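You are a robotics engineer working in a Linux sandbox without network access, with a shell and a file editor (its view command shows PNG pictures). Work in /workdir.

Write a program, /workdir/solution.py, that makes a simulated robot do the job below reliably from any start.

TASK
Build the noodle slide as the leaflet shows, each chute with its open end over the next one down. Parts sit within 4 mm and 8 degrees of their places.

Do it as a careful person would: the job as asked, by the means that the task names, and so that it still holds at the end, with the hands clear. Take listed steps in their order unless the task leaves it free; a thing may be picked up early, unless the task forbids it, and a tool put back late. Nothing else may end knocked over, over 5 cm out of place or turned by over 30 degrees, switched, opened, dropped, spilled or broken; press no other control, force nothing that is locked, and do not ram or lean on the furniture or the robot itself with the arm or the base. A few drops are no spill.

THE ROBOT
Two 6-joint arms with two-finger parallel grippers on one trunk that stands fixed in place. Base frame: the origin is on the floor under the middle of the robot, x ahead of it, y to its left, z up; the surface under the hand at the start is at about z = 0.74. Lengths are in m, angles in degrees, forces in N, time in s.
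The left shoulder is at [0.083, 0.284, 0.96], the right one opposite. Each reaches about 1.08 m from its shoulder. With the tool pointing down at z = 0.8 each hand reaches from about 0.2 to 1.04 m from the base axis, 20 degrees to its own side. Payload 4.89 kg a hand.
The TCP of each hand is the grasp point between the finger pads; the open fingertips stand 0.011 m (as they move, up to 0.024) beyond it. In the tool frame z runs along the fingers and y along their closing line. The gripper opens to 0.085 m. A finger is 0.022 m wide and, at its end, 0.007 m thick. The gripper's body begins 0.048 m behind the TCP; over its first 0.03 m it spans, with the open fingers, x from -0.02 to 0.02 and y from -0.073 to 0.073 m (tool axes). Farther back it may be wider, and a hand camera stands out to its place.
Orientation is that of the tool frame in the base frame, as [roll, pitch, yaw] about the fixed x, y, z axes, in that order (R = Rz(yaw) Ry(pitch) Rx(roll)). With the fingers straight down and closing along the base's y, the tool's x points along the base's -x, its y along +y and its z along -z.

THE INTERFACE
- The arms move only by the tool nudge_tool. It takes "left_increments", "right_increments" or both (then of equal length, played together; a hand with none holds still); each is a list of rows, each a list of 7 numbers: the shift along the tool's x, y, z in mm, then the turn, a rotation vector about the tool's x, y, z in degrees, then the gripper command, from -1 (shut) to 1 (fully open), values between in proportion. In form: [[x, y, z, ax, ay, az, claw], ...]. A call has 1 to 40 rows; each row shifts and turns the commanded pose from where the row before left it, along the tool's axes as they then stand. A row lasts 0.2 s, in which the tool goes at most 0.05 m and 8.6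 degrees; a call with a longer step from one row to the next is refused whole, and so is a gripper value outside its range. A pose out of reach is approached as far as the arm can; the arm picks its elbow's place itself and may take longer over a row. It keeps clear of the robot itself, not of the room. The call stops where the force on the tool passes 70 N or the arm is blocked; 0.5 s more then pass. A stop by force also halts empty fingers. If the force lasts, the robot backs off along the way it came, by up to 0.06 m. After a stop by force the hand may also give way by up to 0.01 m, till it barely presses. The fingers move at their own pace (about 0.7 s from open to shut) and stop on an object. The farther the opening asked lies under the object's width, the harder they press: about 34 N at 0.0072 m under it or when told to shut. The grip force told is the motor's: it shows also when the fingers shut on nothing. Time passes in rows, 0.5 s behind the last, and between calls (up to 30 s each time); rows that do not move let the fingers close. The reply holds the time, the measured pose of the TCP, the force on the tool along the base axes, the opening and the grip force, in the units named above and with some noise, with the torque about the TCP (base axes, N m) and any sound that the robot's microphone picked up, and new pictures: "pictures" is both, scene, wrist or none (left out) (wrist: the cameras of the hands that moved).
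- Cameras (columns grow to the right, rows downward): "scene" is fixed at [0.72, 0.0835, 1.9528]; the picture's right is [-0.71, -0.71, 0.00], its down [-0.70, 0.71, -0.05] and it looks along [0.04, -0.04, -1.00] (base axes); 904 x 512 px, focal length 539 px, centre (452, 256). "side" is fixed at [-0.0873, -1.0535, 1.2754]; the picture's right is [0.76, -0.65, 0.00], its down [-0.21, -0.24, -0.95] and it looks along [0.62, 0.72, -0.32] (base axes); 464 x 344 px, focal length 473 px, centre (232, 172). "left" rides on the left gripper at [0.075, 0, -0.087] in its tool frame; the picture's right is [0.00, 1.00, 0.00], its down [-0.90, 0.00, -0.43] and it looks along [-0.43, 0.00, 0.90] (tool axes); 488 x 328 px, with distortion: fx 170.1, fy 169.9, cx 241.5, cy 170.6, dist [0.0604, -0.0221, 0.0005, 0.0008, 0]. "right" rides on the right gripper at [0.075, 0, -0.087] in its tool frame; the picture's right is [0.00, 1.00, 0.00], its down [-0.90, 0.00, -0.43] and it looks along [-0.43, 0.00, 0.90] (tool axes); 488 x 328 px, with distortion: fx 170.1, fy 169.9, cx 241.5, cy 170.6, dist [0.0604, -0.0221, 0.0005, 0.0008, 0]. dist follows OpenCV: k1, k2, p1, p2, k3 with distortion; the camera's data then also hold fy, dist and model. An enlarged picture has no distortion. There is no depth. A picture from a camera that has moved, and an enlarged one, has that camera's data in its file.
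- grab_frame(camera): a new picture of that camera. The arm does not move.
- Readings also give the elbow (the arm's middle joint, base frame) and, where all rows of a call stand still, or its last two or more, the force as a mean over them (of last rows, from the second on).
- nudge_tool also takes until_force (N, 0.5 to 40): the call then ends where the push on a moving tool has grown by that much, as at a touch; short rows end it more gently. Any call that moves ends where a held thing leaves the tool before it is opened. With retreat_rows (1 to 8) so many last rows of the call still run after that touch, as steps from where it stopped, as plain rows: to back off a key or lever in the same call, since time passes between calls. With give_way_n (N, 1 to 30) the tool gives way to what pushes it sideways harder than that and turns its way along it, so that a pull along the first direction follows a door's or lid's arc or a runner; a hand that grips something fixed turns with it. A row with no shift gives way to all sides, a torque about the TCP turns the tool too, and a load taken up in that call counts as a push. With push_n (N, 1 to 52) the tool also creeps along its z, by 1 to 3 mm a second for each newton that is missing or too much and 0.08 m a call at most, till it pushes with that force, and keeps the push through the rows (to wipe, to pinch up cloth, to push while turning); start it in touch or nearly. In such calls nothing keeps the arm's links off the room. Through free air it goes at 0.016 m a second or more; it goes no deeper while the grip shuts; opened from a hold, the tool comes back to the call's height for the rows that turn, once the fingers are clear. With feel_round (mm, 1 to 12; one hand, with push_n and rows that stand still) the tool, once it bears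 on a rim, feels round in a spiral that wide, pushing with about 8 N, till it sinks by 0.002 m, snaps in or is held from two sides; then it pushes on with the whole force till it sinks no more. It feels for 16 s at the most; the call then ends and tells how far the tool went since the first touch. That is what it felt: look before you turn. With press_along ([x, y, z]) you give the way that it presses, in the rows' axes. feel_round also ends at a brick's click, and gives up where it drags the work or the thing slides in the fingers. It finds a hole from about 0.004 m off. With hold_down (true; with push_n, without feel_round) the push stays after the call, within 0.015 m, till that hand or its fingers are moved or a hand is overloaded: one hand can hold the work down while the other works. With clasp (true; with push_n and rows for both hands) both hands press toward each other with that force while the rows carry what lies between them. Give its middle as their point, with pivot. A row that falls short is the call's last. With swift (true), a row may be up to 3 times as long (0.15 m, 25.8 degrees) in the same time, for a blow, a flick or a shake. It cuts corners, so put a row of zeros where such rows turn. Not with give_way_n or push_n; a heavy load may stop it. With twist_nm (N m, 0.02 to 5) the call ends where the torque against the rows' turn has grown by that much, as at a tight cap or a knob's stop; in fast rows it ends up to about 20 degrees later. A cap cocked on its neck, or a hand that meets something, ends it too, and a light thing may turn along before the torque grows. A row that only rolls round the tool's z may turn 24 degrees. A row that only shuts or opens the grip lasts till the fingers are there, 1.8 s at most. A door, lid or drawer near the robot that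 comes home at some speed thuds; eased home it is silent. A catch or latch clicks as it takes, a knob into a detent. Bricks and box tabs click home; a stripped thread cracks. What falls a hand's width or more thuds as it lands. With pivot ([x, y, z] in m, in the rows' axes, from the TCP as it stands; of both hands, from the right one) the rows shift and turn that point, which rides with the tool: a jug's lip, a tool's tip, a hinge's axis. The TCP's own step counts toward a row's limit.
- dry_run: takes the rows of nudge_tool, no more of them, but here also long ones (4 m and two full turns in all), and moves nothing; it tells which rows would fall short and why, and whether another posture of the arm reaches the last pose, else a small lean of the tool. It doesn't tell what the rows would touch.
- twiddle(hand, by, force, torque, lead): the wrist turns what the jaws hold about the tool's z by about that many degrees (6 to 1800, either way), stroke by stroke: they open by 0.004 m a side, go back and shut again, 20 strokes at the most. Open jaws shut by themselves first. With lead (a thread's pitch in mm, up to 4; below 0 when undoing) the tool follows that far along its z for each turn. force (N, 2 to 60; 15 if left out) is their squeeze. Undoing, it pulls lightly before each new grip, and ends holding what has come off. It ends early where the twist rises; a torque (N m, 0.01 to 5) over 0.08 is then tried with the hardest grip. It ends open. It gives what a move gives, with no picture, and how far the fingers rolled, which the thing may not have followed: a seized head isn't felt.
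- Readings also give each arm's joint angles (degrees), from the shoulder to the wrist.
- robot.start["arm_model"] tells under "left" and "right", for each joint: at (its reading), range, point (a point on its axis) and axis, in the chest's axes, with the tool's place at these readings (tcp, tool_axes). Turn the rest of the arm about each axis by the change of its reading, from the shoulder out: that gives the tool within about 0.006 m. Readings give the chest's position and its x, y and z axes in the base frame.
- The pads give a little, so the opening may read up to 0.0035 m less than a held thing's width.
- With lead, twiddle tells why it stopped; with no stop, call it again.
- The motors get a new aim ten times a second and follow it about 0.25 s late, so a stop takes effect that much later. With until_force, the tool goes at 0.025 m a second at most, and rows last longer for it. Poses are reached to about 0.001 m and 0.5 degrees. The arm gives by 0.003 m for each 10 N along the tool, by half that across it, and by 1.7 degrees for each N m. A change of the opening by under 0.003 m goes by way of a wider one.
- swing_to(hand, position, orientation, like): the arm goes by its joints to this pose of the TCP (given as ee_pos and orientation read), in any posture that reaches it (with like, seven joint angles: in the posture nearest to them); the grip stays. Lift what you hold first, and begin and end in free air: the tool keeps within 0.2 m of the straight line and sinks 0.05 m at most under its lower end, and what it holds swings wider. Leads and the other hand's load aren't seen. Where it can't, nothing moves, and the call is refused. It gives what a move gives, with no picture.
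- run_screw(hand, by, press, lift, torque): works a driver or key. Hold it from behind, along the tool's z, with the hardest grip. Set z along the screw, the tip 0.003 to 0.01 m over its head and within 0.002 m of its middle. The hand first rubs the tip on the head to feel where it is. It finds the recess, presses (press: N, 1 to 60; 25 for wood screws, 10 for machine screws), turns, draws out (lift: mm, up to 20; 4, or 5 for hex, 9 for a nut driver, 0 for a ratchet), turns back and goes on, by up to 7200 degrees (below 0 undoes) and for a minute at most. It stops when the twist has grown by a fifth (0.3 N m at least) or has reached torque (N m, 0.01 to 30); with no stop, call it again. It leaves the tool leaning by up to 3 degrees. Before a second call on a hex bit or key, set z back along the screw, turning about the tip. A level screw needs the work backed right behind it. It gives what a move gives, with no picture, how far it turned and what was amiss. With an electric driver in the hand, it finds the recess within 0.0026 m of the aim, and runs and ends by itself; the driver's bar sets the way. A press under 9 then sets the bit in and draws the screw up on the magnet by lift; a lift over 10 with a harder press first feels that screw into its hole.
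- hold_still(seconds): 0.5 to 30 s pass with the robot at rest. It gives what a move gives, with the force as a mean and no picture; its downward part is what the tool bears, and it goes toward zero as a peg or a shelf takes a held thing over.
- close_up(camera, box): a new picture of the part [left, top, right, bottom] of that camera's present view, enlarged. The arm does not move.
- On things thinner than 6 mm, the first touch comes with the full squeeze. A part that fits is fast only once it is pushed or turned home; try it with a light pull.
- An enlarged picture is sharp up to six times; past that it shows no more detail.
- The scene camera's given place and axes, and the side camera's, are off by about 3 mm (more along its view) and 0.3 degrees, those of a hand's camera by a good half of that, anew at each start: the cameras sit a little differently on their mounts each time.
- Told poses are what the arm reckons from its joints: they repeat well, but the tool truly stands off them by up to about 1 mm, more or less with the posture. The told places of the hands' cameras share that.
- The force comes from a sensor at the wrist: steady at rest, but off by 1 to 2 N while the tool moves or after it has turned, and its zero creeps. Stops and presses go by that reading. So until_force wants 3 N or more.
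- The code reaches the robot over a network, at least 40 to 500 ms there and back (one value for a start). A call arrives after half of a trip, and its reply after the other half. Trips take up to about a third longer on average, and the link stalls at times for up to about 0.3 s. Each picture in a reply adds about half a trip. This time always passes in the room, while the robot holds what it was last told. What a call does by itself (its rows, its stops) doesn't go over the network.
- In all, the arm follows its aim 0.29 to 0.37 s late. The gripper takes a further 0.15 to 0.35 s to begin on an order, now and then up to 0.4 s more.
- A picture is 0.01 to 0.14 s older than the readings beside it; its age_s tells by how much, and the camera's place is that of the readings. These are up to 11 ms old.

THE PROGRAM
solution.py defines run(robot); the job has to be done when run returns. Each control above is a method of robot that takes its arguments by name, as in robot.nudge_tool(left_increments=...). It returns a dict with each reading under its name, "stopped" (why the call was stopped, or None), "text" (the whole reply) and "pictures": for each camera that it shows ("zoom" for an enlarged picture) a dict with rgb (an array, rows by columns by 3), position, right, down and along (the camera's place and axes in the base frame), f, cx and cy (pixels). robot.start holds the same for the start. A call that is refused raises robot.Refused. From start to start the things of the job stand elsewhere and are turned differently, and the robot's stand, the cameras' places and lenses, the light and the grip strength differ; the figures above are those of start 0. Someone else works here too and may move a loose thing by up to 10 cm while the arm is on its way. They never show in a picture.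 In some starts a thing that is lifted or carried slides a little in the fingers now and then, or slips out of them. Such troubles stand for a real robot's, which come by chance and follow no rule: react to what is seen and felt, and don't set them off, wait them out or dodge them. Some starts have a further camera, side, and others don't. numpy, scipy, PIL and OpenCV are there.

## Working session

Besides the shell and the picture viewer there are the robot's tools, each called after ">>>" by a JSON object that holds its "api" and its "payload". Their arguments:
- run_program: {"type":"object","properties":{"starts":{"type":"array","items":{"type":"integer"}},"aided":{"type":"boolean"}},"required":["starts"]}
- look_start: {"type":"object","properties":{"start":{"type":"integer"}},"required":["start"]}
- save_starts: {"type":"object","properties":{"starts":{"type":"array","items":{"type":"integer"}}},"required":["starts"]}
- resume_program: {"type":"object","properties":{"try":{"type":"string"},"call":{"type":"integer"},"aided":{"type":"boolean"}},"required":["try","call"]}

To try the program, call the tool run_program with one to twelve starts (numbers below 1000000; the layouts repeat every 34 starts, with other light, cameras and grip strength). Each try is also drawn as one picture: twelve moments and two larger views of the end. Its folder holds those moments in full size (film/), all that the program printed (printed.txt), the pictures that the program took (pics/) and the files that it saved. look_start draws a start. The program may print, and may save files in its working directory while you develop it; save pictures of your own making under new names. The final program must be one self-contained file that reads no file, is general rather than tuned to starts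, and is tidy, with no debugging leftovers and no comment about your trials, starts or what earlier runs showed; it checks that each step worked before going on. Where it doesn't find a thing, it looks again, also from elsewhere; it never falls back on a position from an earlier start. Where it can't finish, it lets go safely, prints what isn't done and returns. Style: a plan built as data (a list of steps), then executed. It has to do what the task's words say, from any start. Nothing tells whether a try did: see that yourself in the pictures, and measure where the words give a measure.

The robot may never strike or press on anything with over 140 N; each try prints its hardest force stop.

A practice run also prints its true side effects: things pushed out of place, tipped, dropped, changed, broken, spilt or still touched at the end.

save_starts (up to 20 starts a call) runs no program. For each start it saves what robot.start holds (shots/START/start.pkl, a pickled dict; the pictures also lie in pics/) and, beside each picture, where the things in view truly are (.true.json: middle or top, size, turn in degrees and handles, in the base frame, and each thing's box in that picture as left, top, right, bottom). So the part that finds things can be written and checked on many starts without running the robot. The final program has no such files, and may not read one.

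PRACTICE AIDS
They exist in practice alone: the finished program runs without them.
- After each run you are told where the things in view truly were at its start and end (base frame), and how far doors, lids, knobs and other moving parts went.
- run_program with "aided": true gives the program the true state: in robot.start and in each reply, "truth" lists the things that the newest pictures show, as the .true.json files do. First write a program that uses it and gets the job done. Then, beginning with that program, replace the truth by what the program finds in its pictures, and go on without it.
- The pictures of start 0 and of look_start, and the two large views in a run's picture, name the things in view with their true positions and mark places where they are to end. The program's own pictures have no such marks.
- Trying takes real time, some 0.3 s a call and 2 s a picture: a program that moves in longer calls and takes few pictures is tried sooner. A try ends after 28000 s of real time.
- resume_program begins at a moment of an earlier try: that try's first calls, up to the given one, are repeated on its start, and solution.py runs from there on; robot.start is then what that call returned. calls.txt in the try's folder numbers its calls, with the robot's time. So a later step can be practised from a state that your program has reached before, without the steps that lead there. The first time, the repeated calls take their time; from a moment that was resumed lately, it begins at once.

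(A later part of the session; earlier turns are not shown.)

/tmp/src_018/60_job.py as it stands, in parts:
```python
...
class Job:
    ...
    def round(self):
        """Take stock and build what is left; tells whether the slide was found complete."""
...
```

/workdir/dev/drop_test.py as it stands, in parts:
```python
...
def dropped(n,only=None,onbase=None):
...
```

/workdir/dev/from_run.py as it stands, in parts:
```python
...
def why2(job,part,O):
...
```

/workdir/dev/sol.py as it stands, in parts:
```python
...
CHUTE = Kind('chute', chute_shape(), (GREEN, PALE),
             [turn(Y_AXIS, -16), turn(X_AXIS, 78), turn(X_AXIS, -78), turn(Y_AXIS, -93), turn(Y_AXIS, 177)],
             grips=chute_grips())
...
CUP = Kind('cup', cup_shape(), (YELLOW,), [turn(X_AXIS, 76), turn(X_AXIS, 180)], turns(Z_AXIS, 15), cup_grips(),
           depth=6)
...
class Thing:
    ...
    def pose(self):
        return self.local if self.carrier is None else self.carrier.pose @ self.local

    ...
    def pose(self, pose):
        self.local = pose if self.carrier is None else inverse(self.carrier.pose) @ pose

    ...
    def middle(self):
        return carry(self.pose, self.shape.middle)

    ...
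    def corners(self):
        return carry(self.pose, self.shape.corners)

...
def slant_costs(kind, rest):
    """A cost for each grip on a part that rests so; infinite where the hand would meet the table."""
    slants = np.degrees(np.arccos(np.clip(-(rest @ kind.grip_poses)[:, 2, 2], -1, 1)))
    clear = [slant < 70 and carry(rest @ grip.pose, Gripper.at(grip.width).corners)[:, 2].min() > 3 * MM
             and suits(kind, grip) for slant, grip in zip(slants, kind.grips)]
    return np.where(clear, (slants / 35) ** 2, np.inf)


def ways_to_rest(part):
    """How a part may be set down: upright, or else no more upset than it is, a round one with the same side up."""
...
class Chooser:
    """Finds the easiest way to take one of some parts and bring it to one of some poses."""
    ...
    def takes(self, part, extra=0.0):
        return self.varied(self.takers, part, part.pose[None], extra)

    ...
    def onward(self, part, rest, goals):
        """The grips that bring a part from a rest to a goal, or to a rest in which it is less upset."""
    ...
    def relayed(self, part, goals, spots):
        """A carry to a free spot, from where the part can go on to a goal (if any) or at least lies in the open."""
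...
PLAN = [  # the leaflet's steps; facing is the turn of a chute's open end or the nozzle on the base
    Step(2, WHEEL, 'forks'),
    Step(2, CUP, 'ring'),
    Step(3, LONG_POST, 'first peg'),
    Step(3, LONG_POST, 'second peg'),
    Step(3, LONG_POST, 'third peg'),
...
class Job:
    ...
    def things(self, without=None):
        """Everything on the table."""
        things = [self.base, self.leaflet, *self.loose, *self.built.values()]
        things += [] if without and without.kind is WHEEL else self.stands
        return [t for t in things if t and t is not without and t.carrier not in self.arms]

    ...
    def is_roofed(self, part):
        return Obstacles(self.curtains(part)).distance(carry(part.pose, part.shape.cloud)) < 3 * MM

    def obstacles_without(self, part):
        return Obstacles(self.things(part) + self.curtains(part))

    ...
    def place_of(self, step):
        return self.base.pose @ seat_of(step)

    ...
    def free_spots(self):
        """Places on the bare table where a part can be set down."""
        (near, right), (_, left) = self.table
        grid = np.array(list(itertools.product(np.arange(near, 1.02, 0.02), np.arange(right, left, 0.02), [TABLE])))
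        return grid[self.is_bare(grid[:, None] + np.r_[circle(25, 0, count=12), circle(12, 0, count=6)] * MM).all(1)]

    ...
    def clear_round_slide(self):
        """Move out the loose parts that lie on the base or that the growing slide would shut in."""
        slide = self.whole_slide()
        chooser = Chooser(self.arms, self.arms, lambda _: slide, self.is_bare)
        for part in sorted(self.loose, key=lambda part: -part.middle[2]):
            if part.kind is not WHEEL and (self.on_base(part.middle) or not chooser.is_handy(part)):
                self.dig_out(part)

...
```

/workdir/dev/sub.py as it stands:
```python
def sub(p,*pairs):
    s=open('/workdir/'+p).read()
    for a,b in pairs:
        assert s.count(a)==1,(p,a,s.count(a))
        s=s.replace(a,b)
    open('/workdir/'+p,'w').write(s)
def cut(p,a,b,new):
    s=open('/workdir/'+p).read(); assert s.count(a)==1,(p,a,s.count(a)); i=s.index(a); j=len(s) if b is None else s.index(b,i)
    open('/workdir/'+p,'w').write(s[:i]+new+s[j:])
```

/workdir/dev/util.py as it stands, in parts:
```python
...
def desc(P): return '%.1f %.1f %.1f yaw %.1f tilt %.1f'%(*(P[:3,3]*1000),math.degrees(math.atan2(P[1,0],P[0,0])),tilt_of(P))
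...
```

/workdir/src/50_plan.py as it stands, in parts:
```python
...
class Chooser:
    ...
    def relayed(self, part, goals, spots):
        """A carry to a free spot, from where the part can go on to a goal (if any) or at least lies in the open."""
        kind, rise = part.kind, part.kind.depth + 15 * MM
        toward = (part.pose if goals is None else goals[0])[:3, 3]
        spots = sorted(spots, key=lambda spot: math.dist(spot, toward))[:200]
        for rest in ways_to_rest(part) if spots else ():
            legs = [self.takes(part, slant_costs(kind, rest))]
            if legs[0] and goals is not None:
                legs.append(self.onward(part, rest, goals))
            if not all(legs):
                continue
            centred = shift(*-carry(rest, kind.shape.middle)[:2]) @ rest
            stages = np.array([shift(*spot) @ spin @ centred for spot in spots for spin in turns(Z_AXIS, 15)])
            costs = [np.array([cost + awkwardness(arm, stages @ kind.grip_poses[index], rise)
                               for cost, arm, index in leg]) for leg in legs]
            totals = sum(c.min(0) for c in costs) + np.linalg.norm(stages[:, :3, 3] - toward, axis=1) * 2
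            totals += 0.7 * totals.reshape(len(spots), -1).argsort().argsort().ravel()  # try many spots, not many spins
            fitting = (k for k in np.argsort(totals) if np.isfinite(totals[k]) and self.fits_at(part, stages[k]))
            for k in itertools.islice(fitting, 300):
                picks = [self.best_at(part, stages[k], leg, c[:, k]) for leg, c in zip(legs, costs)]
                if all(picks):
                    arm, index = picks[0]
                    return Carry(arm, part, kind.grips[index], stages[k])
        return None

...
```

```bash
cd /workdir; cat src/10_geom.py src/30_fit.py src/32_fit.py; sed -n 1,100p src/20_shapes.py
```

```text
import collections
import functools
import itertools
import math

import cv2
import numpy as np
from scipy.spatial import cKDTree
from scipy.spatial.transform import Rotation

MM = 0.001
X_AXIS, Y_AXIS, Z_AXIS = np.eye(3)


# ---------------------------------------------------------------- poses

def shift(x=0.0, y=0.0, z=0.0):
    pose = np.eye(4)
    pose[:3, 3] = x, y, z
    return pose


def turn(axis, degrees):
    pose = np.eye(4)
    pose[:3, :3] = cv2.Rodrigues(np.asarray(axis, float) * math.radians(degrees))[0]
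    return pose


def inverse(pose):
    out = np.eye(4)
    out[:3, :3] = pose[:3, :3].T
    out[:3, 3] = -pose[:3, :3].T @ pose[:3, 3]
    return out


def carry(pose, points):
    return points @ pose[:3, :3].T + pose[:3, 3]


def from_twist(twist):
    pose = shift(*twist[:3])
    pose[:3, :3] = cv2.Rodrigues(np.array(twist[3:], float))[0]
    return pose


def to_twist(pose):
    return np.r_[pose[:3, 3], Rotation.from_matrix(pose[:3, :3]).as_rotvec()]


def gap(a, b):
    """Distance and angle (degrees) between two poses."""
    twist = to_twist(inverse(a) @ b)
    return np.linalg.norm(twist[:3]), math.degrees(np.linalg.norm(twist[3:]))


def between(a, b, share):
    """The pose that share of the straight way from a to b."""
    return a @ from_twist(to_twist(inverse(a) @ b) * share)


def unit(vectors):
    return vectors / (np.linalg.norm(vectors, axis=-1, keepdims=True) + 1e-12)


def tilt_of(pose):
    return math.degrees(math.acos(np.clip(pose[2, 2], -1, 1)))


def pointing(heading, lean=0.0):
    """Tool pointing down, then leaned toward the heading; the camera trails behind it."""
    return turn(Z_AXIS, heading) @ turn(Y_AXIS, 180 - lean)


def spread(mm, degrees):
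    """Standard deviations of a twist; each argument is one value or three."""
    return np.r_[np.broadcast_to(mm, 3) * MM, np.radians(np.broadcast_to(degrees, 3))]



# ---------------------------------------------------------------- pictures

NEAREST = 15 * MM

COLOUR_RANGES = [  # label, hue in degrees, saturation, value
    (WHITE, (0, 361), (0.0, 0.17), (0, 999)),
    (DARK, (0, 361), (0.0, 0.3), (0, 85)),
    (WOOD, (24, 45), (0.2, 1.1), (40, 999)),
    (PALE, (45, 85), (0.13, 1.1), (40, 999)),
    (YELLOW, (37, 54), (0.45, 1.1), (40, 999)),
    (YELLOW, (35, 54), (0.5, 1.1), (40, 999)),
    (YELLOW, (33.5, 54), (0.57, 1.1), (40, 999)),
    (GREEN, (85, 160), (0.17, 1.1), (12, 999)),
    (BLUE, (170, 235), (0.17, 1.1), (50, 999)),
    (BROWN, (12, 26), (0.35, 1.1), (10, 150)),
    (BROWN, (11, 24), (0.19, 0.6), (80, 210)),
    (RED, (0, 12), (0.4, 1.1), (50, 999)),
    (RED, (345, 361), (0.4, 1.1), (50, 999))]

LIKENESS = np.eye(10)  # how well a label (column) bears out an expected colour (row)
for expected, seen, worth in ((GREEN, PALE, 0.5), (PALE, GREEN, 0.4), (PALE, WHITE, 0.3), (PALE, YELLOW, 0.5),
                              (YELLOW, PALE, 0.5), (YELLOW, WOOD, 0.3), (BROWN, DARK, 0.5), (BROWN, RED, 0.4),
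                              (BROWN, OTHER, 0.5), (RED, BROWN, 0.5), (DARK, WHITE, 0.6), (WHITE, DARK, 0.6),
                              (BLUE, WHITE, 0.3), (BLUE, OTHER, 0.5)):
    LIKENESS[expected, seen] = worth


def label_colours(image):
    hsv = cv2.cvtColor(image, cv2.COLOR_RGB2HSV)
    labels = np.full(image.shape[:2], OTHER, np.uint8)
    for label, *ranges in COLOUR_RANGES:
        labels[cv2.inRange(hsv, *zip(*[map(float, r) for r in ranges])) > 0] = label
    return labels


def stitch(whole, tiles, zoom):
    """One enlarged picture from a plain one and close-ups of it."""
    out = dict(whole, f=whole['f'] * zoom, cx=whole['cx'] * zoom, cy=whole['cy'] * zoom,
               rgb=cv2.resize(whole['rgb'], None, fx=zoom, fy=zoom, interpolation=cv2.INTER_CUBIC))
    size = out['rgb'].shape[1::-1]
    for tile in tiles:
        scale = out['f'] / tile['f']
        warp = np.array([[scale, 0, out['cx'] - 0.5 - scale * (tile['cx'] - 0.5)],
                         [0, scale, out['cy'] - 0.5 - scale * (tile['cy'] - 0.5)]])
        covered = cv2.warpAffine(np.full(tile['rgb'].shape[:2], 255, np.uint8), warp, size) == 255
        sharp = cv2.warpAffine(tile['rgb'], warp, size)[covered]
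        out['rgb'][covered] = np.clip(sharp * np.float32(out['rgb'][covered].mean(0) / sharp.mean(0)), 0, 255)
    return out


class View:
    """A picture with its camera; mount corrects the told place of the camera, gains its colours."""

    def __init__(self, picture, mount=np.eye(4), gains=(1.0, 1.0, 1.0)):
        self.told = np.eye(4)
        self.told[:3] = np.array([picture[k] for k in ('right', 'down', 'along', 'position')]).T
        self.told[:3, :3] = Rotation.from_matrix(self.told[:3, :3]).as_matrix()
        self.mount = mount
        self.f, self.centre = picture['f'], np.array([picture['cx'], picture['cy']]) - 0.5
        self.rgb = np.ascontiguousarray(picture['rgb'])
        self.size = np.array(self.rgb.shape[1::-1])
        self.blind = np.zeros(self.rgb.shape[:2], np.uint8)
        self.develop(gains)

    def develop(self, gains):
        smooth = cv2.GaussianBlur(self.rgb.astype(np.float32), (0, 0), 0.8) * np.float32(gains)
        self.image = smooth * np.float32(180 / np.percentile(smooth[::4, ::4].max(2), 85))
        self.labels = label_colours(cv2.GaussianBlur(self.image, (0, 0), 1.0))

    def balance(self, region):
        """Take the palest things within a convex region for white; returns the gains."""
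        inside = self.paint(np.zeros_like(self.blind), [region]) > self.blind
        colours = cv2.GaussianBlur(self.rgb, (0, 0), 1.5)[inside].astype(float)
        white = np.median(colours[colours.min(1) >= np.percentile(colours.min(1), 80)], axis=0)
        self.develop(white.mean() / white)
        return white.mean() / white

    @property
    def camera(self):
        return self.told @ self.mount

    def project(self, points):
        """Pixels of points given in the camera's frame."""
        return self.f * points[..., :2] / np.maximum(points[..., 2:], 1e-4) + self.centre

    def pixels(self, points):
        return self.project(carry(inverse(self.camera), points))

    def point(self, pixel, height):
        """Where the ray through a pixel passes that height."""
        ray = self.camera[:3, :3] @ np.r_[(np.asarray(pixel) - self.centre) / self.f, 1]
        return self.camera[:3, 3] + ray * (height - self.camera[2, 3]) / min(ray[2], -0.05)

    def density(self, point):
        """Pixels per millimetre at a point."""
        return self.f * MM / max(carry(inverse(self.camera), point)[2], 0.03)

    def lookup(self, image, pixels, outside):
        index = np.rint(np.clip(pixels, -1, self.size)).astype(int)
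        inside = ((index >= 0) & (index < self.size)).all(-1)
        index = index * inside[..., None]
        return np.where(inside, image[index[..., 1], index[..., 0]], outside)

    def paint(self, mask, hulls, pose=np.eye(4), value=1, corner=(0, 0), scale=1.0):
        """Fill the outlines of convex bodies into a mask, which may be a scaled part of the picture."""
        placing = inverse(self.camera) @ pose
        for hull in hulls:
            local = carry(placing, hull)
            ahead = local[:, 2] > NEAREST
            if ahead.any() and not ahead.all():
                a, b = local[ahead, None], local[~ahead]
                cuts = a + (b - a) * (a[..., 2:] - NEAREST) / (a[..., 2:] - b[..., 2:])
                local = np.r_[local[ahead], cuts.reshape(-1, 3)]
            if ahead.any():
                outline = cv2.convexHull(np.float32((self.project(local) - corner) * scale))
                cv2.fillConvexPoly(mask, np.rint(outline * 4).astype(np.int32), int(value), shift=2)
        return mask


# ---------------------------------------------------------------- fitting a shape to a picture's edges

def hidden(points, faces):
    """Which points lie behind any of the triangles, all given in the camera's frame."""
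    if not len(faces) or not len(points):
        return np.zeros(len(points), bool)
    flat, corners = points[:, :2] / points[:, 2:], faces[..., :2] / np.maximum(faces[..., 2:], 1e-4)
    faces = faces[(corners.max(1) >= flat.min(0)).all(1) & (corners.min(1) <= flat.max(0)).all(1)]
    faces = faces[np.linalg.det(faces) < -1e-12]
    nearer = points * (1 - 0.5 * MM / np.linalg.norm(points, axis=1, keepdims=True))
    weights = (nearer @ np.linalg.inv(faces).transpose(1, 2, 0).reshape(3, -1)).reshape(len(points), 3, -1)
    return ((weights.min(1) > 0) & (weights.sum(1) > 1)).any(1)


class Outline:
    """Points along the edges of a shape that a view shows, in the shape's frame.

    screens are the triangles of other things that may stand before it."""

    def __init__(self, shape, pose, view, screens=(), most=450):
        local = inverse(view.camera) @ pose
        eye = inverse(local)[:3, 3]
        facing = np.einsum('nkj,nj->nk', shape.normals[shape.sides], eye - shape.edges[:, 0]) > 0
        ends = carry(local, shape.edges)
        pixels = view.project(ends)
        shown = (facing[:, 0] != facing[:, 1]) | (shape.creased & facing[:, 0])
        shown &= (ends[..., 2] > 0.02).all(1) & ((pixels > -20) & (pixels < view.size + 20)).all(2).any(1)
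        lengths = np.linalg.norm(pixels[:, 1] - pixels[:, 0], axis=1) * shown
        total = np.cumsum(lengths)
        self.spacing = max(3.0, total[-1] / most)
        marks = np.arange(self.spacing / 2, total[-1], self.spacing)
        edge = np.searchsorted(total, marks)
        share = 1 - (total[edge] - marks) / lengths[edge]
        points = shape.edges[edge, 0] + share[:, None] * (shape.edges[edge, 1] - shape.edges[edge, 0])
        seen = carry(local, points)
        faces = [carry(local, shape.faces)] + [carry(inverse(view.camera), f) for f in screens]
        keep = (view.lookup(view.blind, view.project(seen), 1) == 0) & ~hidden(seen, np.concatenate(faces))
        edge, self.points = edge[keep], points[keep]
        self.pixels, self.density = view.project(seen[keep]), view.f * MM / seen[keep, 2]
        along = unit(pixels[edge, 1] - pixels[edge, 0])
        first = facing[edge, 0]
        self.normals = np.c_[-along[:, 1], along[:, 0]] * np.where(first, 1, -1)[:, None]
        self.colours = shape.colours[shape.sides[edge, np.where(first, 0, 1)]]
        self.border = facing[edge, 0] != facing[edge, 1]


def find_edges(view, outline, reach):
    """Offset along each outward normal to the likeliest edge, its strength, and how its colour agrees."""
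    reach = np.reshape(reach, (-1, 1))
    steps = np.arange(-reach.max() - 3, reach.max() + 4, dtype=float)
    normals = outline.normals[:, None]
    line = outline.pixels[:, None] + steps[:, None] * normals
    sideways = normals[..., ::-1] * (1, -1)
    profile = sum(cv2.remap(view.image, (line + s * sideways).astype(np.float32), None, cv2.INTER_LINEAR,
                            borderMode=cv2.BORDER_REPLICATE) for s in (-2, 0, 2)) / 3
    change = profile[:, 2:] - profile[:, :-2]
    grey = change.mean(2)
    strength = np.sqrt(grey ** 2 + 2 * ((change - grey[..., None]) ** 2).sum(2))
    strength *= 100 / (40 + profile[:, 1:-1].max(2))
    left, middle, right = strength[:, 1:-3], strength[:, 2:-2], strength[:, 3:-1]
    own = LIKENESS[outline.colours[:, None], view.lookup(view.labels, line, OTHER)]
    inside, beyond = np.maximum(own[:, :-6], own[:, 1:-5]), own[:, 6:]
    free = view.lookup(view.blind, line, 1) == 0
    worth = np.sqrt(middle) * (0.25 + inside) * (1 + outline.border[:, None] * np.maximum(inside - beyond, 0))
    worth *= (middle >= left) & (middle > right) & free[:, 1:-5] & free[:, 5:-1]
    worth *= np.exp(-0.7 * (steps[3:-3] / reach) ** 2) * (np.abs(steps[3:-3]) <= reach)
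    rows, best = np.arange(len(line)), worth.argmax(1)
    a, b, c = left[rows, best], middle[rows, best], right[rows, best]
    offsets = steps[3:-3][best] + np.clip(0.5 * (a - c) / np.minimum(a - 2 * b + c, -1e-6), -0.5, 0.5)
    return offsets, np.clip((b - 2) / 6, 0, 1) * (worth[rows, best] > 0), inside[rows, best]


def agreement(shape, pose, views, screens=()):
    """The share of a shape's edges that the views bear out, in place and in colour."""
    marks = []
    for view in views:
        outline = Outline(shape, pose, view, screens)
        if len(outline.points):
            slack = np.maximum(1.2, 0.5 * outline.density)
            offsets, strength, colour = find_edges(view, outline, np.ceil(slack) + 1)
            marks.append(strength * np.exp(-0.5 * (offsets / slack) ** 2) * np.minimum(0.2 + colour, 1))
    return np.concatenate(marks).sum() / (10 + sum(map(len, marks))) if marks else 0.0


def exposure(shape, pose, views, screens):
    """A weight for the agreement of a guess: low if other things mostly hide it in all views."""
    faces = np.concatenate([np.empty((0, 3, 3)), *screens])
    covered = min(hidden(carry(inverse(view.camera) @ pose, shape.cloud[::7]), carry(inverse(view.camera), faces)).mean()
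                  for view in views)
    return min((1 - covered) / 0.7, 1)


def fit(shape, pose, views, loose, frame=None, screens=(), reach=5.0, prior=None, mount_loose=None):
    """Move a shape until its edges lie on those in the views, looking reach millimetres far.

    loose says how far it may stray from prior, along the axes of frame. With mount_loose
    the mount of the views' camera is fitted too."""
    prior = pose if prior is None else prior
    frame = shift(*carry(prior, shape.middle)) if frame is None else frame
    twist = np.r_[to_twist(inverse(frame) @ pose @ inverse(prior) @ frame), to_twist(views[0].mount)]
    count = 6 if mount_loose is None else 12
    stiffness = np.diag(np.r_[loose, loose if mount_loose is None else mount_loose][:count] ** -2.0)
    for share in (1, 0.6, 0.35, 0.2, 0.1, 0):
        found = []
        for view in views:
            outline = Outline(shape, pose, view, screens)
            if len(outline.points):
                density = outline.density
                span = np.maximum(2, np.rint(max(share * reach, 0.6) * density))
                offsets, strength, _ = find_edges(view, outline, span)
                trust = strength * np.minimum(1, outline.spacing / density / 8) / (0.25 + (0.15 * density) ** 2)
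                found.append((view, outline, outline.pixels + offsets[:, None] * outline.normals, trust, span))
        for narrowing in (1, 2, 3, 3):
            normal, right = stiffness.copy(), -stiffness @ twist[:count]
            for view, outline, targets, trust, span in found:
                points = carry(pose, outline.points)
                seen = carry(inverse(view.camera), points)
                errors = ((targets - view.project(seen)) * outline.normals).sum(1)
                slope = np.c_[outline.normals, -(outline.normals * seen[:, :2]).sum(1) / seen[:, 2]]
                slope *= view.f / seen[:, 2:]
                pull = slope @ view.camera[:3, :3].T @ frame[:3, :3]
                lever = carry(inverse(frame), points) - twist[:3]
                rows = np.c_[pull, np.cross(lever, pull), -slope, -np.cross(seen, slope)][:, :count]
                weights = trust / (1 + (errors / np.maximum(span / narrowing, 1.0)) ** 2) ** 2
                normal += rows.T @ (rows * weights[:, None])
                right += rows.T @ (errors * weights)
            twist[:count] += np.linalg.solve(normal, right)
            pose = frame @ from_twist(twist[:6]) @ inverse(frame) @ prior
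            if mount_loose is not None:
                for view in views:
                    view.mount = from_twist(twist[6:])
    return pose

# ---------------------------------------------------------------- shapes (drawn in mm)

OTHER, GREEN, PALE, YELLOW, RED, BROWN, BLUE, DARK, WHITE, WOOD = range(10)


def circle(radius, z, x=0.0, y=0.0, count=36):
    a = np.arange(count) * 2 * math.pi / count
    return np.c_[x + radius * np.cos(a), y + radius * np.sin(a), np.full(count, z)]


def oblong(x0, x1, y0, y1, z, corner=0.0):
    centres = [(x1 - corner, y1 - corner), (x0 + corner, y1 - corner),
               (x0 + corner, y0 + corner), (x1 - corner, y0 + corner)]
    steps = np.linspace(0, 1, 5) if corner else [0]
    return np.array([(x + corner * math.cos((k + s) * math.pi / 2),
                      y + corner * math.sin((k + s) * math.pi / 2), z)
                     for k, (x, y) in enumerate(centres) for s in steps])


def solid(rings, colour, pose=np.eye(4)):
    """Triangles of the closed body through the rings, and their colour."""
    rings = carry(pose, np.array(rings, float)) * MM
    ends = [np.broadcast_to(ring.mean(0), (1,) + ring.shape) for ring in (rings[0], rings[-1])]
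    rings = np.concatenate([ends[0], rings, ends[1]])
    onward = np.roll(rings, -1, 1)
    faces = np.concatenate([np.stack(corners, 2).reshape(-1, 3, 3) for corners in (
        (rings[:-1], onward[:-1], onward[1:]), (rings[:-1], onward[1:], rings[1:]))])
    areas = np.linalg.norm(np.cross(faces[:, 1] - faces[:, 0], faces[:, 2] - faces[:, 0]), axis=1)
    faces = faces[areas > 1e-12]
    return (faces if np.linalg.det(faces).sum() > 0 else faces[:, ::-1]), colour


def turned(profile, colour, pose=np.eye(4), count=36):
    return solid([circle(r, z, count=count) for r, z in profile], colour, pose)


def block(x0, x1, y0, y1, z0, z1, colour=OTHER, pose=np.eye(4)):
    return solid([oblong(x0, x1, y0, y1, z) for z in (z0, z1)], colour, pose)


class Shape:
    """Closed bodies with their faces, outward edges and a cloud of surface points."""

    def __init__(self, *bodies, spacing=4 * MM):
        self.faces = np.concatenate([faces for faces, _ in bodies])
        self.colours = np.concatenate([np.broadcast_to(c, len(f)) for f, c in bodies])
        cross = np.cross(self.faces[:, 1] - self.faces[:, 0], self.faces[:, 2] - self.faces[:, 0])
        self.normals = unit(cross)
        self.hulls = [np.unique(faces.reshape(-1, 3).round(6), axis=0) for faces, _ in bodies]
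        self.corners = np.concatenate(self.hulls)
        self.middle = (self.corners.min(0) + self.corners.max(0)) / 2
        self.radius = np.linalg.norm(self.corners - self.middle, axis=1).max()
        self.body = np.concatenate([np.full(len(f), k) for k, (f, _) in enumerate(bodies)])
        self.areas = np.linalg.norm(cross, axis=1) / 2
        self._find_edges()
        points = np.concatenate([self.edges[self.creased, 0], self.scatter(int(3 * self.areas.sum() / spacing ** 2))[0]])
        self.cloud = points[np.unique(np.floor(points / spacing), axis=0, return_index=True)[1]]

    def _find_edges(self):
        keys = np.round(self.faces * 1e6).astype(int).tolist()
        seen, ends, sides = {}, [], []
        for face, k in itertools.product(range(len(keys)), range(3)):
            a, b = tuple(keys[face][k]), tuple(keys[face][(k + 1) % 3])
            other = seen.pop((self.body[face], b, a), None)
            if other is None:
                seen[self.body[face], a, b] = face
            elif self.normals[face] @ self.normals[other] < 0.9995 and (
                    self.normals[face] @ (self.faces[other] - self.faces[face]).sum(0) < 0):
                line = np.linspace(a, b, 2 + int(math.dist(a, b) / 12000)) * 1e-6
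                ends += zip(line[:-1], line[1:])
                sides += [(face, other)] * (len(line) - 1)
        self.edges, self.sides = np.array(ends), np.array(sides)
        self.creased = np.prod(self.normals[self.sides], 1).sum(1) < 0.9

    def scatter(self, count):
        """Points spread evenly over the surface, and the faces that they lie on."""
        chosen = np.searchsorted(np.cumsum(self.areas), (np.arange(count) + 0.5) / count * self.areas.sum())
        shares = np.random.default_rng(0).dirichlet([1, 1, 1], count)
        return np.einsum('nk,nkj->nj', shares, self.faces[chosen]), chosen

    def patches(self, eye):
        """Colour and corners of each patch that faces the eye, in the order for painting them."""
        facing = (self.normals * (eye - self.faces[:, 0])).sum(1) > 0
        order = 10 * self.body - self.colours
        return [(-key % 10, self.faces[facing & (order == key)].reshape(-1, 3)) for key in np.unique(order[facing])]


class Assembly:
    """The edges and faces of several placed shapes, to be fitted as one."""

    def __init__(self, members):
        shapes = [shape for shape, _ in members]
        firsts = np.cumsum([0] + [len(shape.faces) for shape in shapes])
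        self.faces = np.concatenate([carry(pose, shape.faces) for shape, pose in members])
        self.edges = np.concatenate([carry(pose, shape.edges) for shape, pose in members])
        self.normals = np.concatenate([shape.normals @ pose[:3, :3].T for shape, pose in members])
        self.sides = np.concatenate([shape.sides + first for shape, first in zip(shapes, firsts)])
        self.colours = np.concatenate([shape.colours for shape in shapes])
        self.creased = np.concatenate([shape.creased for shape in shapes])
```

```bash
cd /workdir; cat src/34_search.py; sed -n '/    def audit/,/    def close_views/p' src/60_job.py
```

```text
# ---------------------------------------------------------------- finding things in a picture

TABLE = 0.74
FOREGROUND = oblong(620, 1000, -550, 550, 750) * MM


def is_round(kind, rest):
    """Whether turning a resting thing about the vertical hardly changes its look."""
    return kind in (LONG_POST, SHORT_POST, CUP) and abs(rest[2, 2]) > 0.99


class Window:
    """A coarse cut-out round a pixel that tells for each colour how well the picture bears it out."""

    def __init__(self, view, pixel, radius, grain, colours, claimed, unknown):
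        density = view.density(view.point(pixel, TABLE + 0.02))
        self.view, self.grain, self.scale = view, grain, 1 / (grain * density)
        self.corner = np.asarray(pixel) - radius * density
        size = round(2 * radius / grain)
        warp = np.c_[np.eye(2), 0.25 / self.scale - self.corner] * 2 * self.scale

        def cut(image, outside):
            return cv2.warpAffine(image, warp, (2 * size, 2 * size), flags=cv2.INTER_NEAREST, borderValue=outside)

        labels, known = cut(view.labels, OTHER), cut(unknown, 1) == 0
        worth = (2 * LIKENESS[:, labels] * (cut(claimed, 0) > 0) - 1) * known
        worth[OTHER] = -0.7 * np.isin(labels, colours) * (cut(claimed, 0) > 0) * known
        self.evidence = worth.reshape(-1, size, 2, size, 2).mean((2, 4)).astype(np.float32)

    def slide(self, shape, pose):
        """Shift a shape level to where it covers the most of its colours and has the least of them
        round it; that area, and the pose."""
        view = self.view
        pixels = view.pixels(carry(pose, shape.corners))
        corner = pixels.min(0) - 3 / self.scale
        size = np.ceil(np.ptp(pixels, axis=0) * self.scale).astype(int) + 7
        if size.max() >= self.evidence.shape[1]:
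            return -1, pose
        stamp = np.zeros(size[::-1], np.uint8)
        for colour, corners in shape.patches(carry(inverse(pose), view.camera[:3, 3])):
            view.paint(stamp, [corners], pose, colour, corner, self.scale)
        near = cv2.dilate(stamp, np.ones((5, 5))) > 0
        scores = sum(cv2.matchTemplate(self.evidence[colour], np.float32(near & (stamp == colour)), cv2.TM_CCORR)
                     for colour in np.unique(stamp))
        _, score, _, at = cv2.minMaxLoc(scores)
        middle = carry(pose, shape.middle)
        moved = view.point(view.pixels(middle) + self.corner + np.divide(at, self.scale) - corner, middle[2])
        return score * self.grain ** 2, shift(*(moved - middle)) @ pose


def rough_poses(window, kind, rest, pixel, level):
    """The few turns and places of a resting thing that best cover a window's colours, with their scores."""
    yaws = [0] if is_round(kind, rest) else range(-40, 41, 5) if kind is LEAFLET else range(0, 360, 10)
    scored = []
    for yaw in yaws:
        pose = shift(0, 0, level) @ turn(Z_AXIS, yaw) @ rest
        middle = carry(pose, kind.shape.middle)
        scored.append(window.slide(kind.shape, shift(*(window.view.point(pixel, middle[2]) - middle)) @ pose))
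    peaks = [window.slide(kind.shape, pose) for k, (score, pose) in enumerate(scored)
             if score >= max(scored[k - 1][0], scored[(k + 1) % len(scored)][0], 1)]
    return sorted(peaks, key=lambda peak: -peak[0])[:4]


def explain(view, kinds, pixel, claimed, unknown, level, screens=()):
    """The kind and pose that best explain the colours round a pixel, with the edges' agreement."""
    radius = max(kind.shape.radius for kind in kinds) / MM
    window = Window(view, pixel, 2.3 * radius, max(1.2, radius / 35), kinds[0].colours, claimed, unknown)
    guesses = []
    for kind in kinds:
        for rest in kind.rests:
            odds, tilt = (1, 0.2) if rest is kind.rests[0] else (0.88 if tilt_of(rest) < 30 else 0.8, 5)
            guesses += [(score * odds, kind, pose, tilt) for score, pose in rough_poses(window, kind, rest, pixel, level)]
    best = (0, 0, None, None)
    for score, kind, pose, tilt in sorted(guesses, key=lambda guess: -guess[0])[:14]:
        if score > best[0]:
            pose = fit(kind.shape, pose, [view], spread((15, 15, 1), (tilt, tilt, 15)), screens=screens,
                       reach=3 + kind.shape.radius / MM / 15)
            quality = agreement(kind.shape, pose, [view], screens) * exposure(kind.shape, pose, [view], screens)
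            best = max(best, (score * quality, quality, kind, pose), key=lambda entry: entry[0])
    return best[1:]


def poses_anyhow(shape, point, views, unknowns, count=400):
    """The poses near a point, however turned, in which a shape best covers its colours in several views."""
    random = np.random.default_rng(0)
    spots, faces = shape.scatter(200)

    def cover(turns, places):
        points = (spots - shape.middle) @ turns + places[:, None]
        normals = shape.normals[faces] @ turns
        total = -np.maximum(TABLE - points[..., 2].min(1), 0) / MM
        for view, unknown in zip(views, unknowns):
            rays, pixels = view.camera[:3, 3] - points, view.pixels(points)
            sizes = np.maximum((rays * normals).sum(-1), 0) / np.linalg.norm(rays, axis=-1) ** 3
            worth = 2 * LIKENESS[shape.colours[faces], view.lookup(view.labels, pixels, OTHER)] - 1
            worth *= view.lookup(unknown, pixels, 1) == 0
            total += (sizes * worth).sum(1) * math.dist(view.camera[:3, 3], point) ** 2
        return total

    turns = Rotation.from_quat(random.normal(size=(count, 4))).as_matrix()
    places = point + random.normal((0, 0, 10), (15, 15, 20), (count, 3)) * MM
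    scores = cover(turns, places)
    for size in np.geomspace(1, 0.08, 70):
        new_turns = turns @ Rotation.from_rotvec(random.normal(0, 0.35 * size, (count, 3))).as_matrix()
        new_places = places + random.normal(0, 10 * MM * size, (count, 3))
        marks = cover(new_turns, new_places)
        better = marks > scores
        turns[better], places[better], scores[better] = new_turns[better], new_places[better], marks[better]
    return [from_twist([*places[k], *Rotation.from_matrix(turns[k].T).as_rotvec()]) @ shift(*-shape.middle)
            for k in np.argsort(-scores)[:12]]


def find_table(view):
    """The near right and the far left corner of the table's top, from the spread of its colour."""
    hsv = cv2.cvtColor(cv2.blur(view.image, (5, 5)), cv2.COLOR_RGB2HSV)
    sample = (view.paint(np.zeros_like(view.blind), [FOREGROUND]) > 0) & (view.labels == WOOD)
    hue, saturation, value = np.median(hsv[sample], axis=0).tolist()
    alike = cv2.inRange(hsv, (hue - 8, saturation * 0.65, value * 0.6), (hue + 8, saturation * 1.5, value * 1.6))
    grid = np.stack(np.broadcast_arrays(*np.ogrid[0.45:1.5:0.005, -1:1:0.005], TABLE), -1)
    top = np.uint8(view.lookup(alike, view.pixels(grid), 0))
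    top = cv2.morphologyEx(cv2.morphologyEx(top, cv2.MORPH_CLOSE, np.ones((3, 3))), cv2.MORPH_OPEN, np.ones((13, 13)))
    if not top.any():
        raise Setback('the table is not to be seen')
    return np.array([grid[top > 0].min(0), grid[top > 0].max(0)])[:, :2]


def outside(view, bounds, height):
    """A mask of what lies beyond the room over a part of the table."""
    room = np.array(list(itertools.product(*bounds.T, (TABLE, TABLE + height))))
    return view.paint(np.ones_like(view.blind), [room], value=0) | view.blind


def blobs(view, colours, least, known):
    """Masks of the connected areas of some colours outside the known mask, the largest first."""
    mask = np.uint8(np.isin(view.labels, colours) & (known == 0))
    mask = cv2.morphologyEx(cv2.morphologyEx(mask, cv2.MORPH_OPEN, np.ones((3, 3))), cv2.MORPH_CLOSE, np.ones((5, 5)))
    _, numbers, stats, centres = cv2.connectedComponentsWithStats(mask)
    for k in np.argsort(-stats[1:, cv2.CC_STAT_AREA])[:60] + 1:
        if stats[k, cv2.CC_STAT_AREA] > least * view.density(view.point(centres[k], TABLE + 0.02)) ** 2:
            yield np.uint8(numbers == k)


def thickest(mask):
    """The pixel deepest inside a mask, and its depth."""
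    x, y, width, height = cv2.boundingRect(mask)
    depths = cv2.distanceTransform(np.pad(mask[y:y + height, x:x + width], 1), cv2.DIST_L2, 3)
    _, depth, _, at = cv2.minMaxLoc(depths)
    return np.add(at, (x - 1, y - 1)), depth


def find_large(view, kind, bounds):
    """The pose of the base or the leaflet on a part of the table, or None."""
    found, unknown = [], outside(view, bounds, 0.02)
    for blob in itertools.islice(blobs(view, kind.colours[:1], 3000 if kind is BASE else 15000, unknown), 4):
        rows, columns = np.nonzero(blob[::4, ::4])
        claimed = np.ones_like(blob) if kind is BASE else blob
        found.append(explain(view, [kind], (4 * columns.mean(), 4 * rows.mean()), claimed, unknown, TABLE))
    quality, _, pose = max(found, key=lambda entry: entry[0], default=(0, None, None))
    return pose if quality > 0.25 else None


def find_parts(view, kinds, bounds, known, level_at, screens=()):
    """Quality, kind and pose of whatever may be a part in a view, outside the known mask."""
    found, known = [], known | outside(view, bounds + [[-0.04], [0.04]], 0.09)
    for colours in dict.fromkeys(kind.colours for kind in kinds):
        family = [kind for kind in kinds if kind.colours == colours]
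        for blob in blobs(view, colours, 120, known):
            claimed = cv2.dilate(blob, np.ones((7, 7)))
            for _ in range(10):
                pixel, depth = thickest(blob) if blob.any() else ((0, 0), 0)
                point = view.point(pixel, TABLE + 0.02)
                density = view.density(point)
                if depth < 4 * density or density < 0.45:
                    break
                quality, kind, pose = explain(view, family, pixel, claimed, known, level_at(point), screens)
                if kind and (np.diff([bounds[0] - 0.01, pose[:2, 3], bounds[1] + 0.01], axis=0) > 0).all():
                    found.append((quality, kind, pose))
                if quality > 0.27:
                    covered = view.paint(np.zeros_like(blob), kind.shape.hulls, pose)
                    known |= covered
                    blob[cv2.dilate(covered, np.ones((round(4 * density) | 1,) * 2)) > 0] = 0
                else:
                    cv2.circle(blob, pixel.tolist(), round(depth + 20 * density), 0, -1)
    return found
    def audit(self):
        """Check the built parts and whatever else is on the base. A part that has left its seat counts as
        loose again, and one that has come to sit on the next seat as built."""
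        for step, part in reversed(list(self.built.items())):
            covered = any(step in steps_under(other) for other in self.built)
            if not covered and not self.shows(part, self.overview):
                views = self.views_round(self.arm_near(part.middle), part)
                if views and not self.sits(part, views):
                    self.loosen(step)
        for part in [part for part in self.loose if self.on_base(part.middle)]:
            self.examine(part)
        for step in self.to_do()[:1]:
            part = Thing(step.kind, self.place_of(step))
            if self.missing(step.kind) and self.sits(part, self.views_round(self.arm_near(part.middle), part)):
                self.record(step, part)

    def loosen(self, step):
        part = self.built.pop(step)
        part.ride_on(None)
        self.loose.append(part)
        return part

    def record(self, step, part):
        self.loose = [other for other in self.loose if other is not part]
        part.carrier, part.local = self.base, seat_of(step)
        self.built[step] = part

    def add_parts(self, view, least=0.27, refuted=()):
        """Add the missing parts that a view shows with at least that quality; returns those open to doubt."""
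        known, doubtful = np.zeros_like(view.blind), []
        for thing in self.things():
            if thing is not self.base and thing not in self.stands:
                view.paint(known, thing.shape.hulls, thing.pose)
        found = find_parts(view, [kind for kind in KINDS if self.missing(kind)], self.table,
                           cv2.dilate(known, np.ones((5, 5))), self.level_at,
                           faces_of([*self.loose, *self.built.values()]))
        for quality, kind, pose in sorted(found, key=lambda entry: -entry[0]):
            part = Thing(kind, pose)
            others = Obstacles([*self.loose, *self.built.values()])
            overlap = (others.tree.query(carry(pose, kind.shape.cloud))[0] < 4 * MM).mean()
            tried = any(other.kind is kind and math.dist(other.middle, part.middle) < 15 * MM for other in refuted)
            if quality > least and self.missing(kind) and overlap < 0.25 and not tried:
                self.loose.append(part)
                if quality < 0.4 or upset(pose) or self.on_base(part.middle) or view is not self.overview:
                    doubtful.append(part)
        return doubtful

    def close_views(self):
```

```bash
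cd /workdir/dev; cat > t.py <<'E'
from drop_test import *
from from_run import why2
os.environ['LEAN']='1'
job,p,k=dropped(15,'cup',True); job.clear_round_slide(); print(job.out,desc(p.pose),p.pose.round(2),desc(job.base.pose))
why2(job,p,job.obstacles_without(p))
C=Chooser(job.arms,job.arms,job.obstacles_without,job.is_bare,(),0); goals=job.place_of(PLAN[1])@CUP.twins
for r in ways_to_rest(p): print(r[2].round(2),len(C.takes(p,slant_costs(CUP,r))),len(C.onward(p,r,goals)), np.isfinite(slant_costs(CUP,r)).sum())
print(len(C.takes(p)), C.relayed(p,goals,job.free_spots()))
E
python3 t.py
```

```text
['cu:l16/w70/c8>(850,320)'] 850.0 320.1 771.3 yaw 176.3 tilt 76.0 [[-0.97 -0.26  0.    0.85]
 [ 0.06 -0.23  0.97  0.32]
 [-0.25  0.94  0.24  0.77]
 [ 0.    0.    0.    1.  ]] 886.0 -151.0 740.0 yaw -91.0 tilt 0.0
   cup 850.0 320.1 771.3 yaw 176.3 tilt 76.0 middle [850. 340. 776.] leaflet 1073.6 -145.9 750.0 yaw 2.5 tilt 1.4
      left {'link': 54, 'self': 52, 'floor': 28, 'reach': 85, 'OK': 20, 'min': np.float64(4.0), 'body5': 1, 'body3': 4}
      right {'reach': 244}
[0. 0. 1. 0.] 0 92 240
[-0.25  0.94  0.24  0.03] 20 128 103
20 None
```

```bash
cd /workdir/dev; cat > e.py <<'E'
from sub import *
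sub('src/50_plan.py',('''        spots = sorted(spots, key=lambda spot: math.dist(spot, toward))[:200]
''','''        spots = sorted(spots, key=lambda spot: math.dist(spot, toward))
        spots = spots[:150] + spots[150::5]
'''))
E
python3 e.py; python3 t.py | tail -5; cat > t.py <<'E'
from drop_test import *
from from_run import why2
os.environ['LEAN']='1'
job,p,k=dropped(1,'chute',None); print(job.out,desc(p.pose),p.pose.round(2),desc(job.base.pose),p.corners.min(0))
why2(job,p,job.obstacles_without(p))
print([(t.kind.name,t.middle.round(2)) for t in job.things(p) if math.dist(t.middle,p.middle)<.15], job.is_roofed(p))
E
python3 t.py; cd ..; awk 'length>120 {print FILENAME": "FNR": "length}' src/*.py
```

```text
[0. 0. 1. 0.] 40 92 240
40 Carry(arm=<sol.Arm object at 0x7efd7477d160>, part=<sol.Thing object at 0x7efd74795020>, grip=<sol.Grip object at 0x7efd71f8fb50>, stage=array([[1.  , 0.  , 0.  , 0.85],
       [0.  , 1.  , 0.  , 0.34],
       [0.  , 0.  , 1.  , 0.74],
       [0.  , 0.  , 0.  , 1.  ]]))
[] 714.8 28.5 791.5 yaw 59.7 tilt 99.0 [[ 0.5   0.22  0.84  0.71]
 [ 0.85  0.07 -0.52  0.03]
 [-0.18  0.97 -0.16  0.79]
 [ 0.    0.    0.    1.  ]] 872.0 -82.0 740.0 yaw 95.0 tilt 0.0 [ 0.69312308 -0.05408311  0.75552232]
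   chute 714.8 28.5 791.5 yaw 59.7 tilt 99.0 middle [730.  14. 789.] leaflet 1020.2 -89.7 748.4 yaw -2.1 tilt 1.1
      left {'reach': 127, 'self': 81, 'OK': 48, 'min': np.float64(3.4), 'link': 2, 'floor': 2}
      right {'reach': 86, 'OK': 50, 'min': np.float64(3.4), 'floor': 12, 'self': 110, 'link': 2}
[('long post', array([ 0.79, -0.02,  0.8 ])), ('long post', array([0.83, 0.04, 0.8 ])), ('short post', array([ 0.79, -0.02,  0.85]))] False
src/20_shapes.py: 57: 121
src/32_fit.py: 90: 121
src/34_search.py: 74: 122
src/50_plan.py: 29: 121
src/50_plan.py: 178: 121
src/60_job.py: 403: 121
src/60_job.py: 520: 122
src/60_job.py: 526: 122
```

```bash
cd /workdir/dev; cat >> t.py <<'E'
C=Chooser(job.arms,job.arms,job.obstacles_without,job.is_bare,(),0); goals=job.place_of(PLAN[k])@CHUTE.twins; print(desc(goals[0]))
for r in ways_to_rest(p): print(r[2].round(2),len(C.takes(p,slant_costs(CHUTE,r))),len(C.onward(p,r,goals)), np.isfinite(slant_costs(CHUTE,r)).sum())
print(len(C.takes(p)), C.relayed(p,goals,job.free_spots()))
print([(desc(q.pose)) for q in job.loose if q.kind is CHUTE])
for q in job.loose:
    if q.kind is CHUTE: why(job,q,goals)
E
python3 t.py | tail -28
```

```text
   chute 714.8 28.5 791.5 yaw 59.7 tilt 99.0 middle [730.  14. 789.] leaflet 1020.2 -89.7 748.4 yaw -2.1 tilt 1.1
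      left {'reach': 127, 'self': 81, 'OK': 48, 'min': np.float64(3.4), 'link': 2, 'floor': 2}
      right {'reach': 86, 'OK': 50, 'min': np.float64(3.4), 'floor': 12, 'self': 110, 'link': 2}
[('long post', array([ 0.79, -0.02,  0.8 ])), ('long post', array([0.83, 0.04, 0.8 ])), ('short post', array([ 0.79, -0.02,  0.85]))] False
828.8 39.6 826.0 yaw 5.0 tilt 0.0
[0. 0. 1. 0.] 0 459 672
[0.   0.98 0.21 0.01] 19 69 59
[ 0.   -0.98  0.21  0.01] 0 48 59
94 Carry(arm=<sol.Arm object at 0x7ff0ff4f1010>, part=<sol.Thing object at 0x7ff105a0f5c0>, grip=<sol.Grip object at 0x7ff0fcd18650>, stage=array([[ 0.5       ,  0.18005681, -0.84710067,  0.72436895],
       [-0.8660254 ,  0.10395585, -0.4890738 ,  0.01619609],
       [ 0.        ,  0.9781476 ,  0.20791169,  0.75386424],
       [ 0.        ,  0.        ,  0.        ,  1.        ]]))
['714.8 28.5 791.5 yaw 59.7 tilt 99.0', '855.0 -370.3 744.7 yaw -90.0 tilt 0.0', '934.0 -370.3 744.7 yaw -90.0 tilt 0.0']
   chute 714.8 28.5 791.5 yaw 59.7 tilt 99.0 -> 828.8 39.6 826.0 yaw 5.0 tilt 0.0
      take left {'self': 81, 'OK': 48, 'min': np.float64(6.4), 'link': 2, 'floor': 2}
      take right {'OK': 50, 'min': np.float64(6.4), 'body4': 6, 'self': 110, 'body3': 3, 'body5': 1, 'link': 2, 'floor': 2}
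      give left {'self': 371, 'OK': 305, 'min': np.float64(0.0), 'body3': 32, 'body0': 12, 'back': 2}
      give right {'self': 329, 'body3': 43, 'OK': 229, 'min': np.float64(0.2), 'body0': 8, 'back': 2, 'body5': 1}
   chute 855.0 -370.3 744.7 yaw -90.0 tilt 0.0 -> 828.8 39.6 826.0 yaw 5.0 tilt 0.0
      take left {}
      take right {'self': 476, 'OK': 407, 'min': np.float64(0.0), 'body3': 12, 'back': 11, 'body5': 33, 'floor': 15, 'link': 18, 'body4': 10}
      give left {'self': 371, 'OK': 305, 'min': np.float64(0.0), 'body3': 32, 'body0': 12, 'back': 2}
      give right {'self': 329, 'body3': 43, 'OK': 229, 'min': np.float64(0.2), 'body0': 8, 'back': 2, 'body5': 1}
   chute 934.0 -370.3 744.7 yaw -90.0 tilt 0.0 -> 828.8 39.6 826.0 yaw 5.0 tilt 0.0
      take left {}
      take right {'self': 352, 'OK': 206, 'min': np.float64(0.0), 'body3': 135, 'link': 15, 'body5': 4, 'back': 1}
      give left {'self': 371, 'OK': 305, 'min': np.float64(0.0), 'body3': 32, 'body0': 12, 'back': 2}
      give right {'self': 329, 'body3': 43, 'OK': 229, 'min': np.float64(0.2), 'body0': 8, 'back': 2, 'body5': 1}
```

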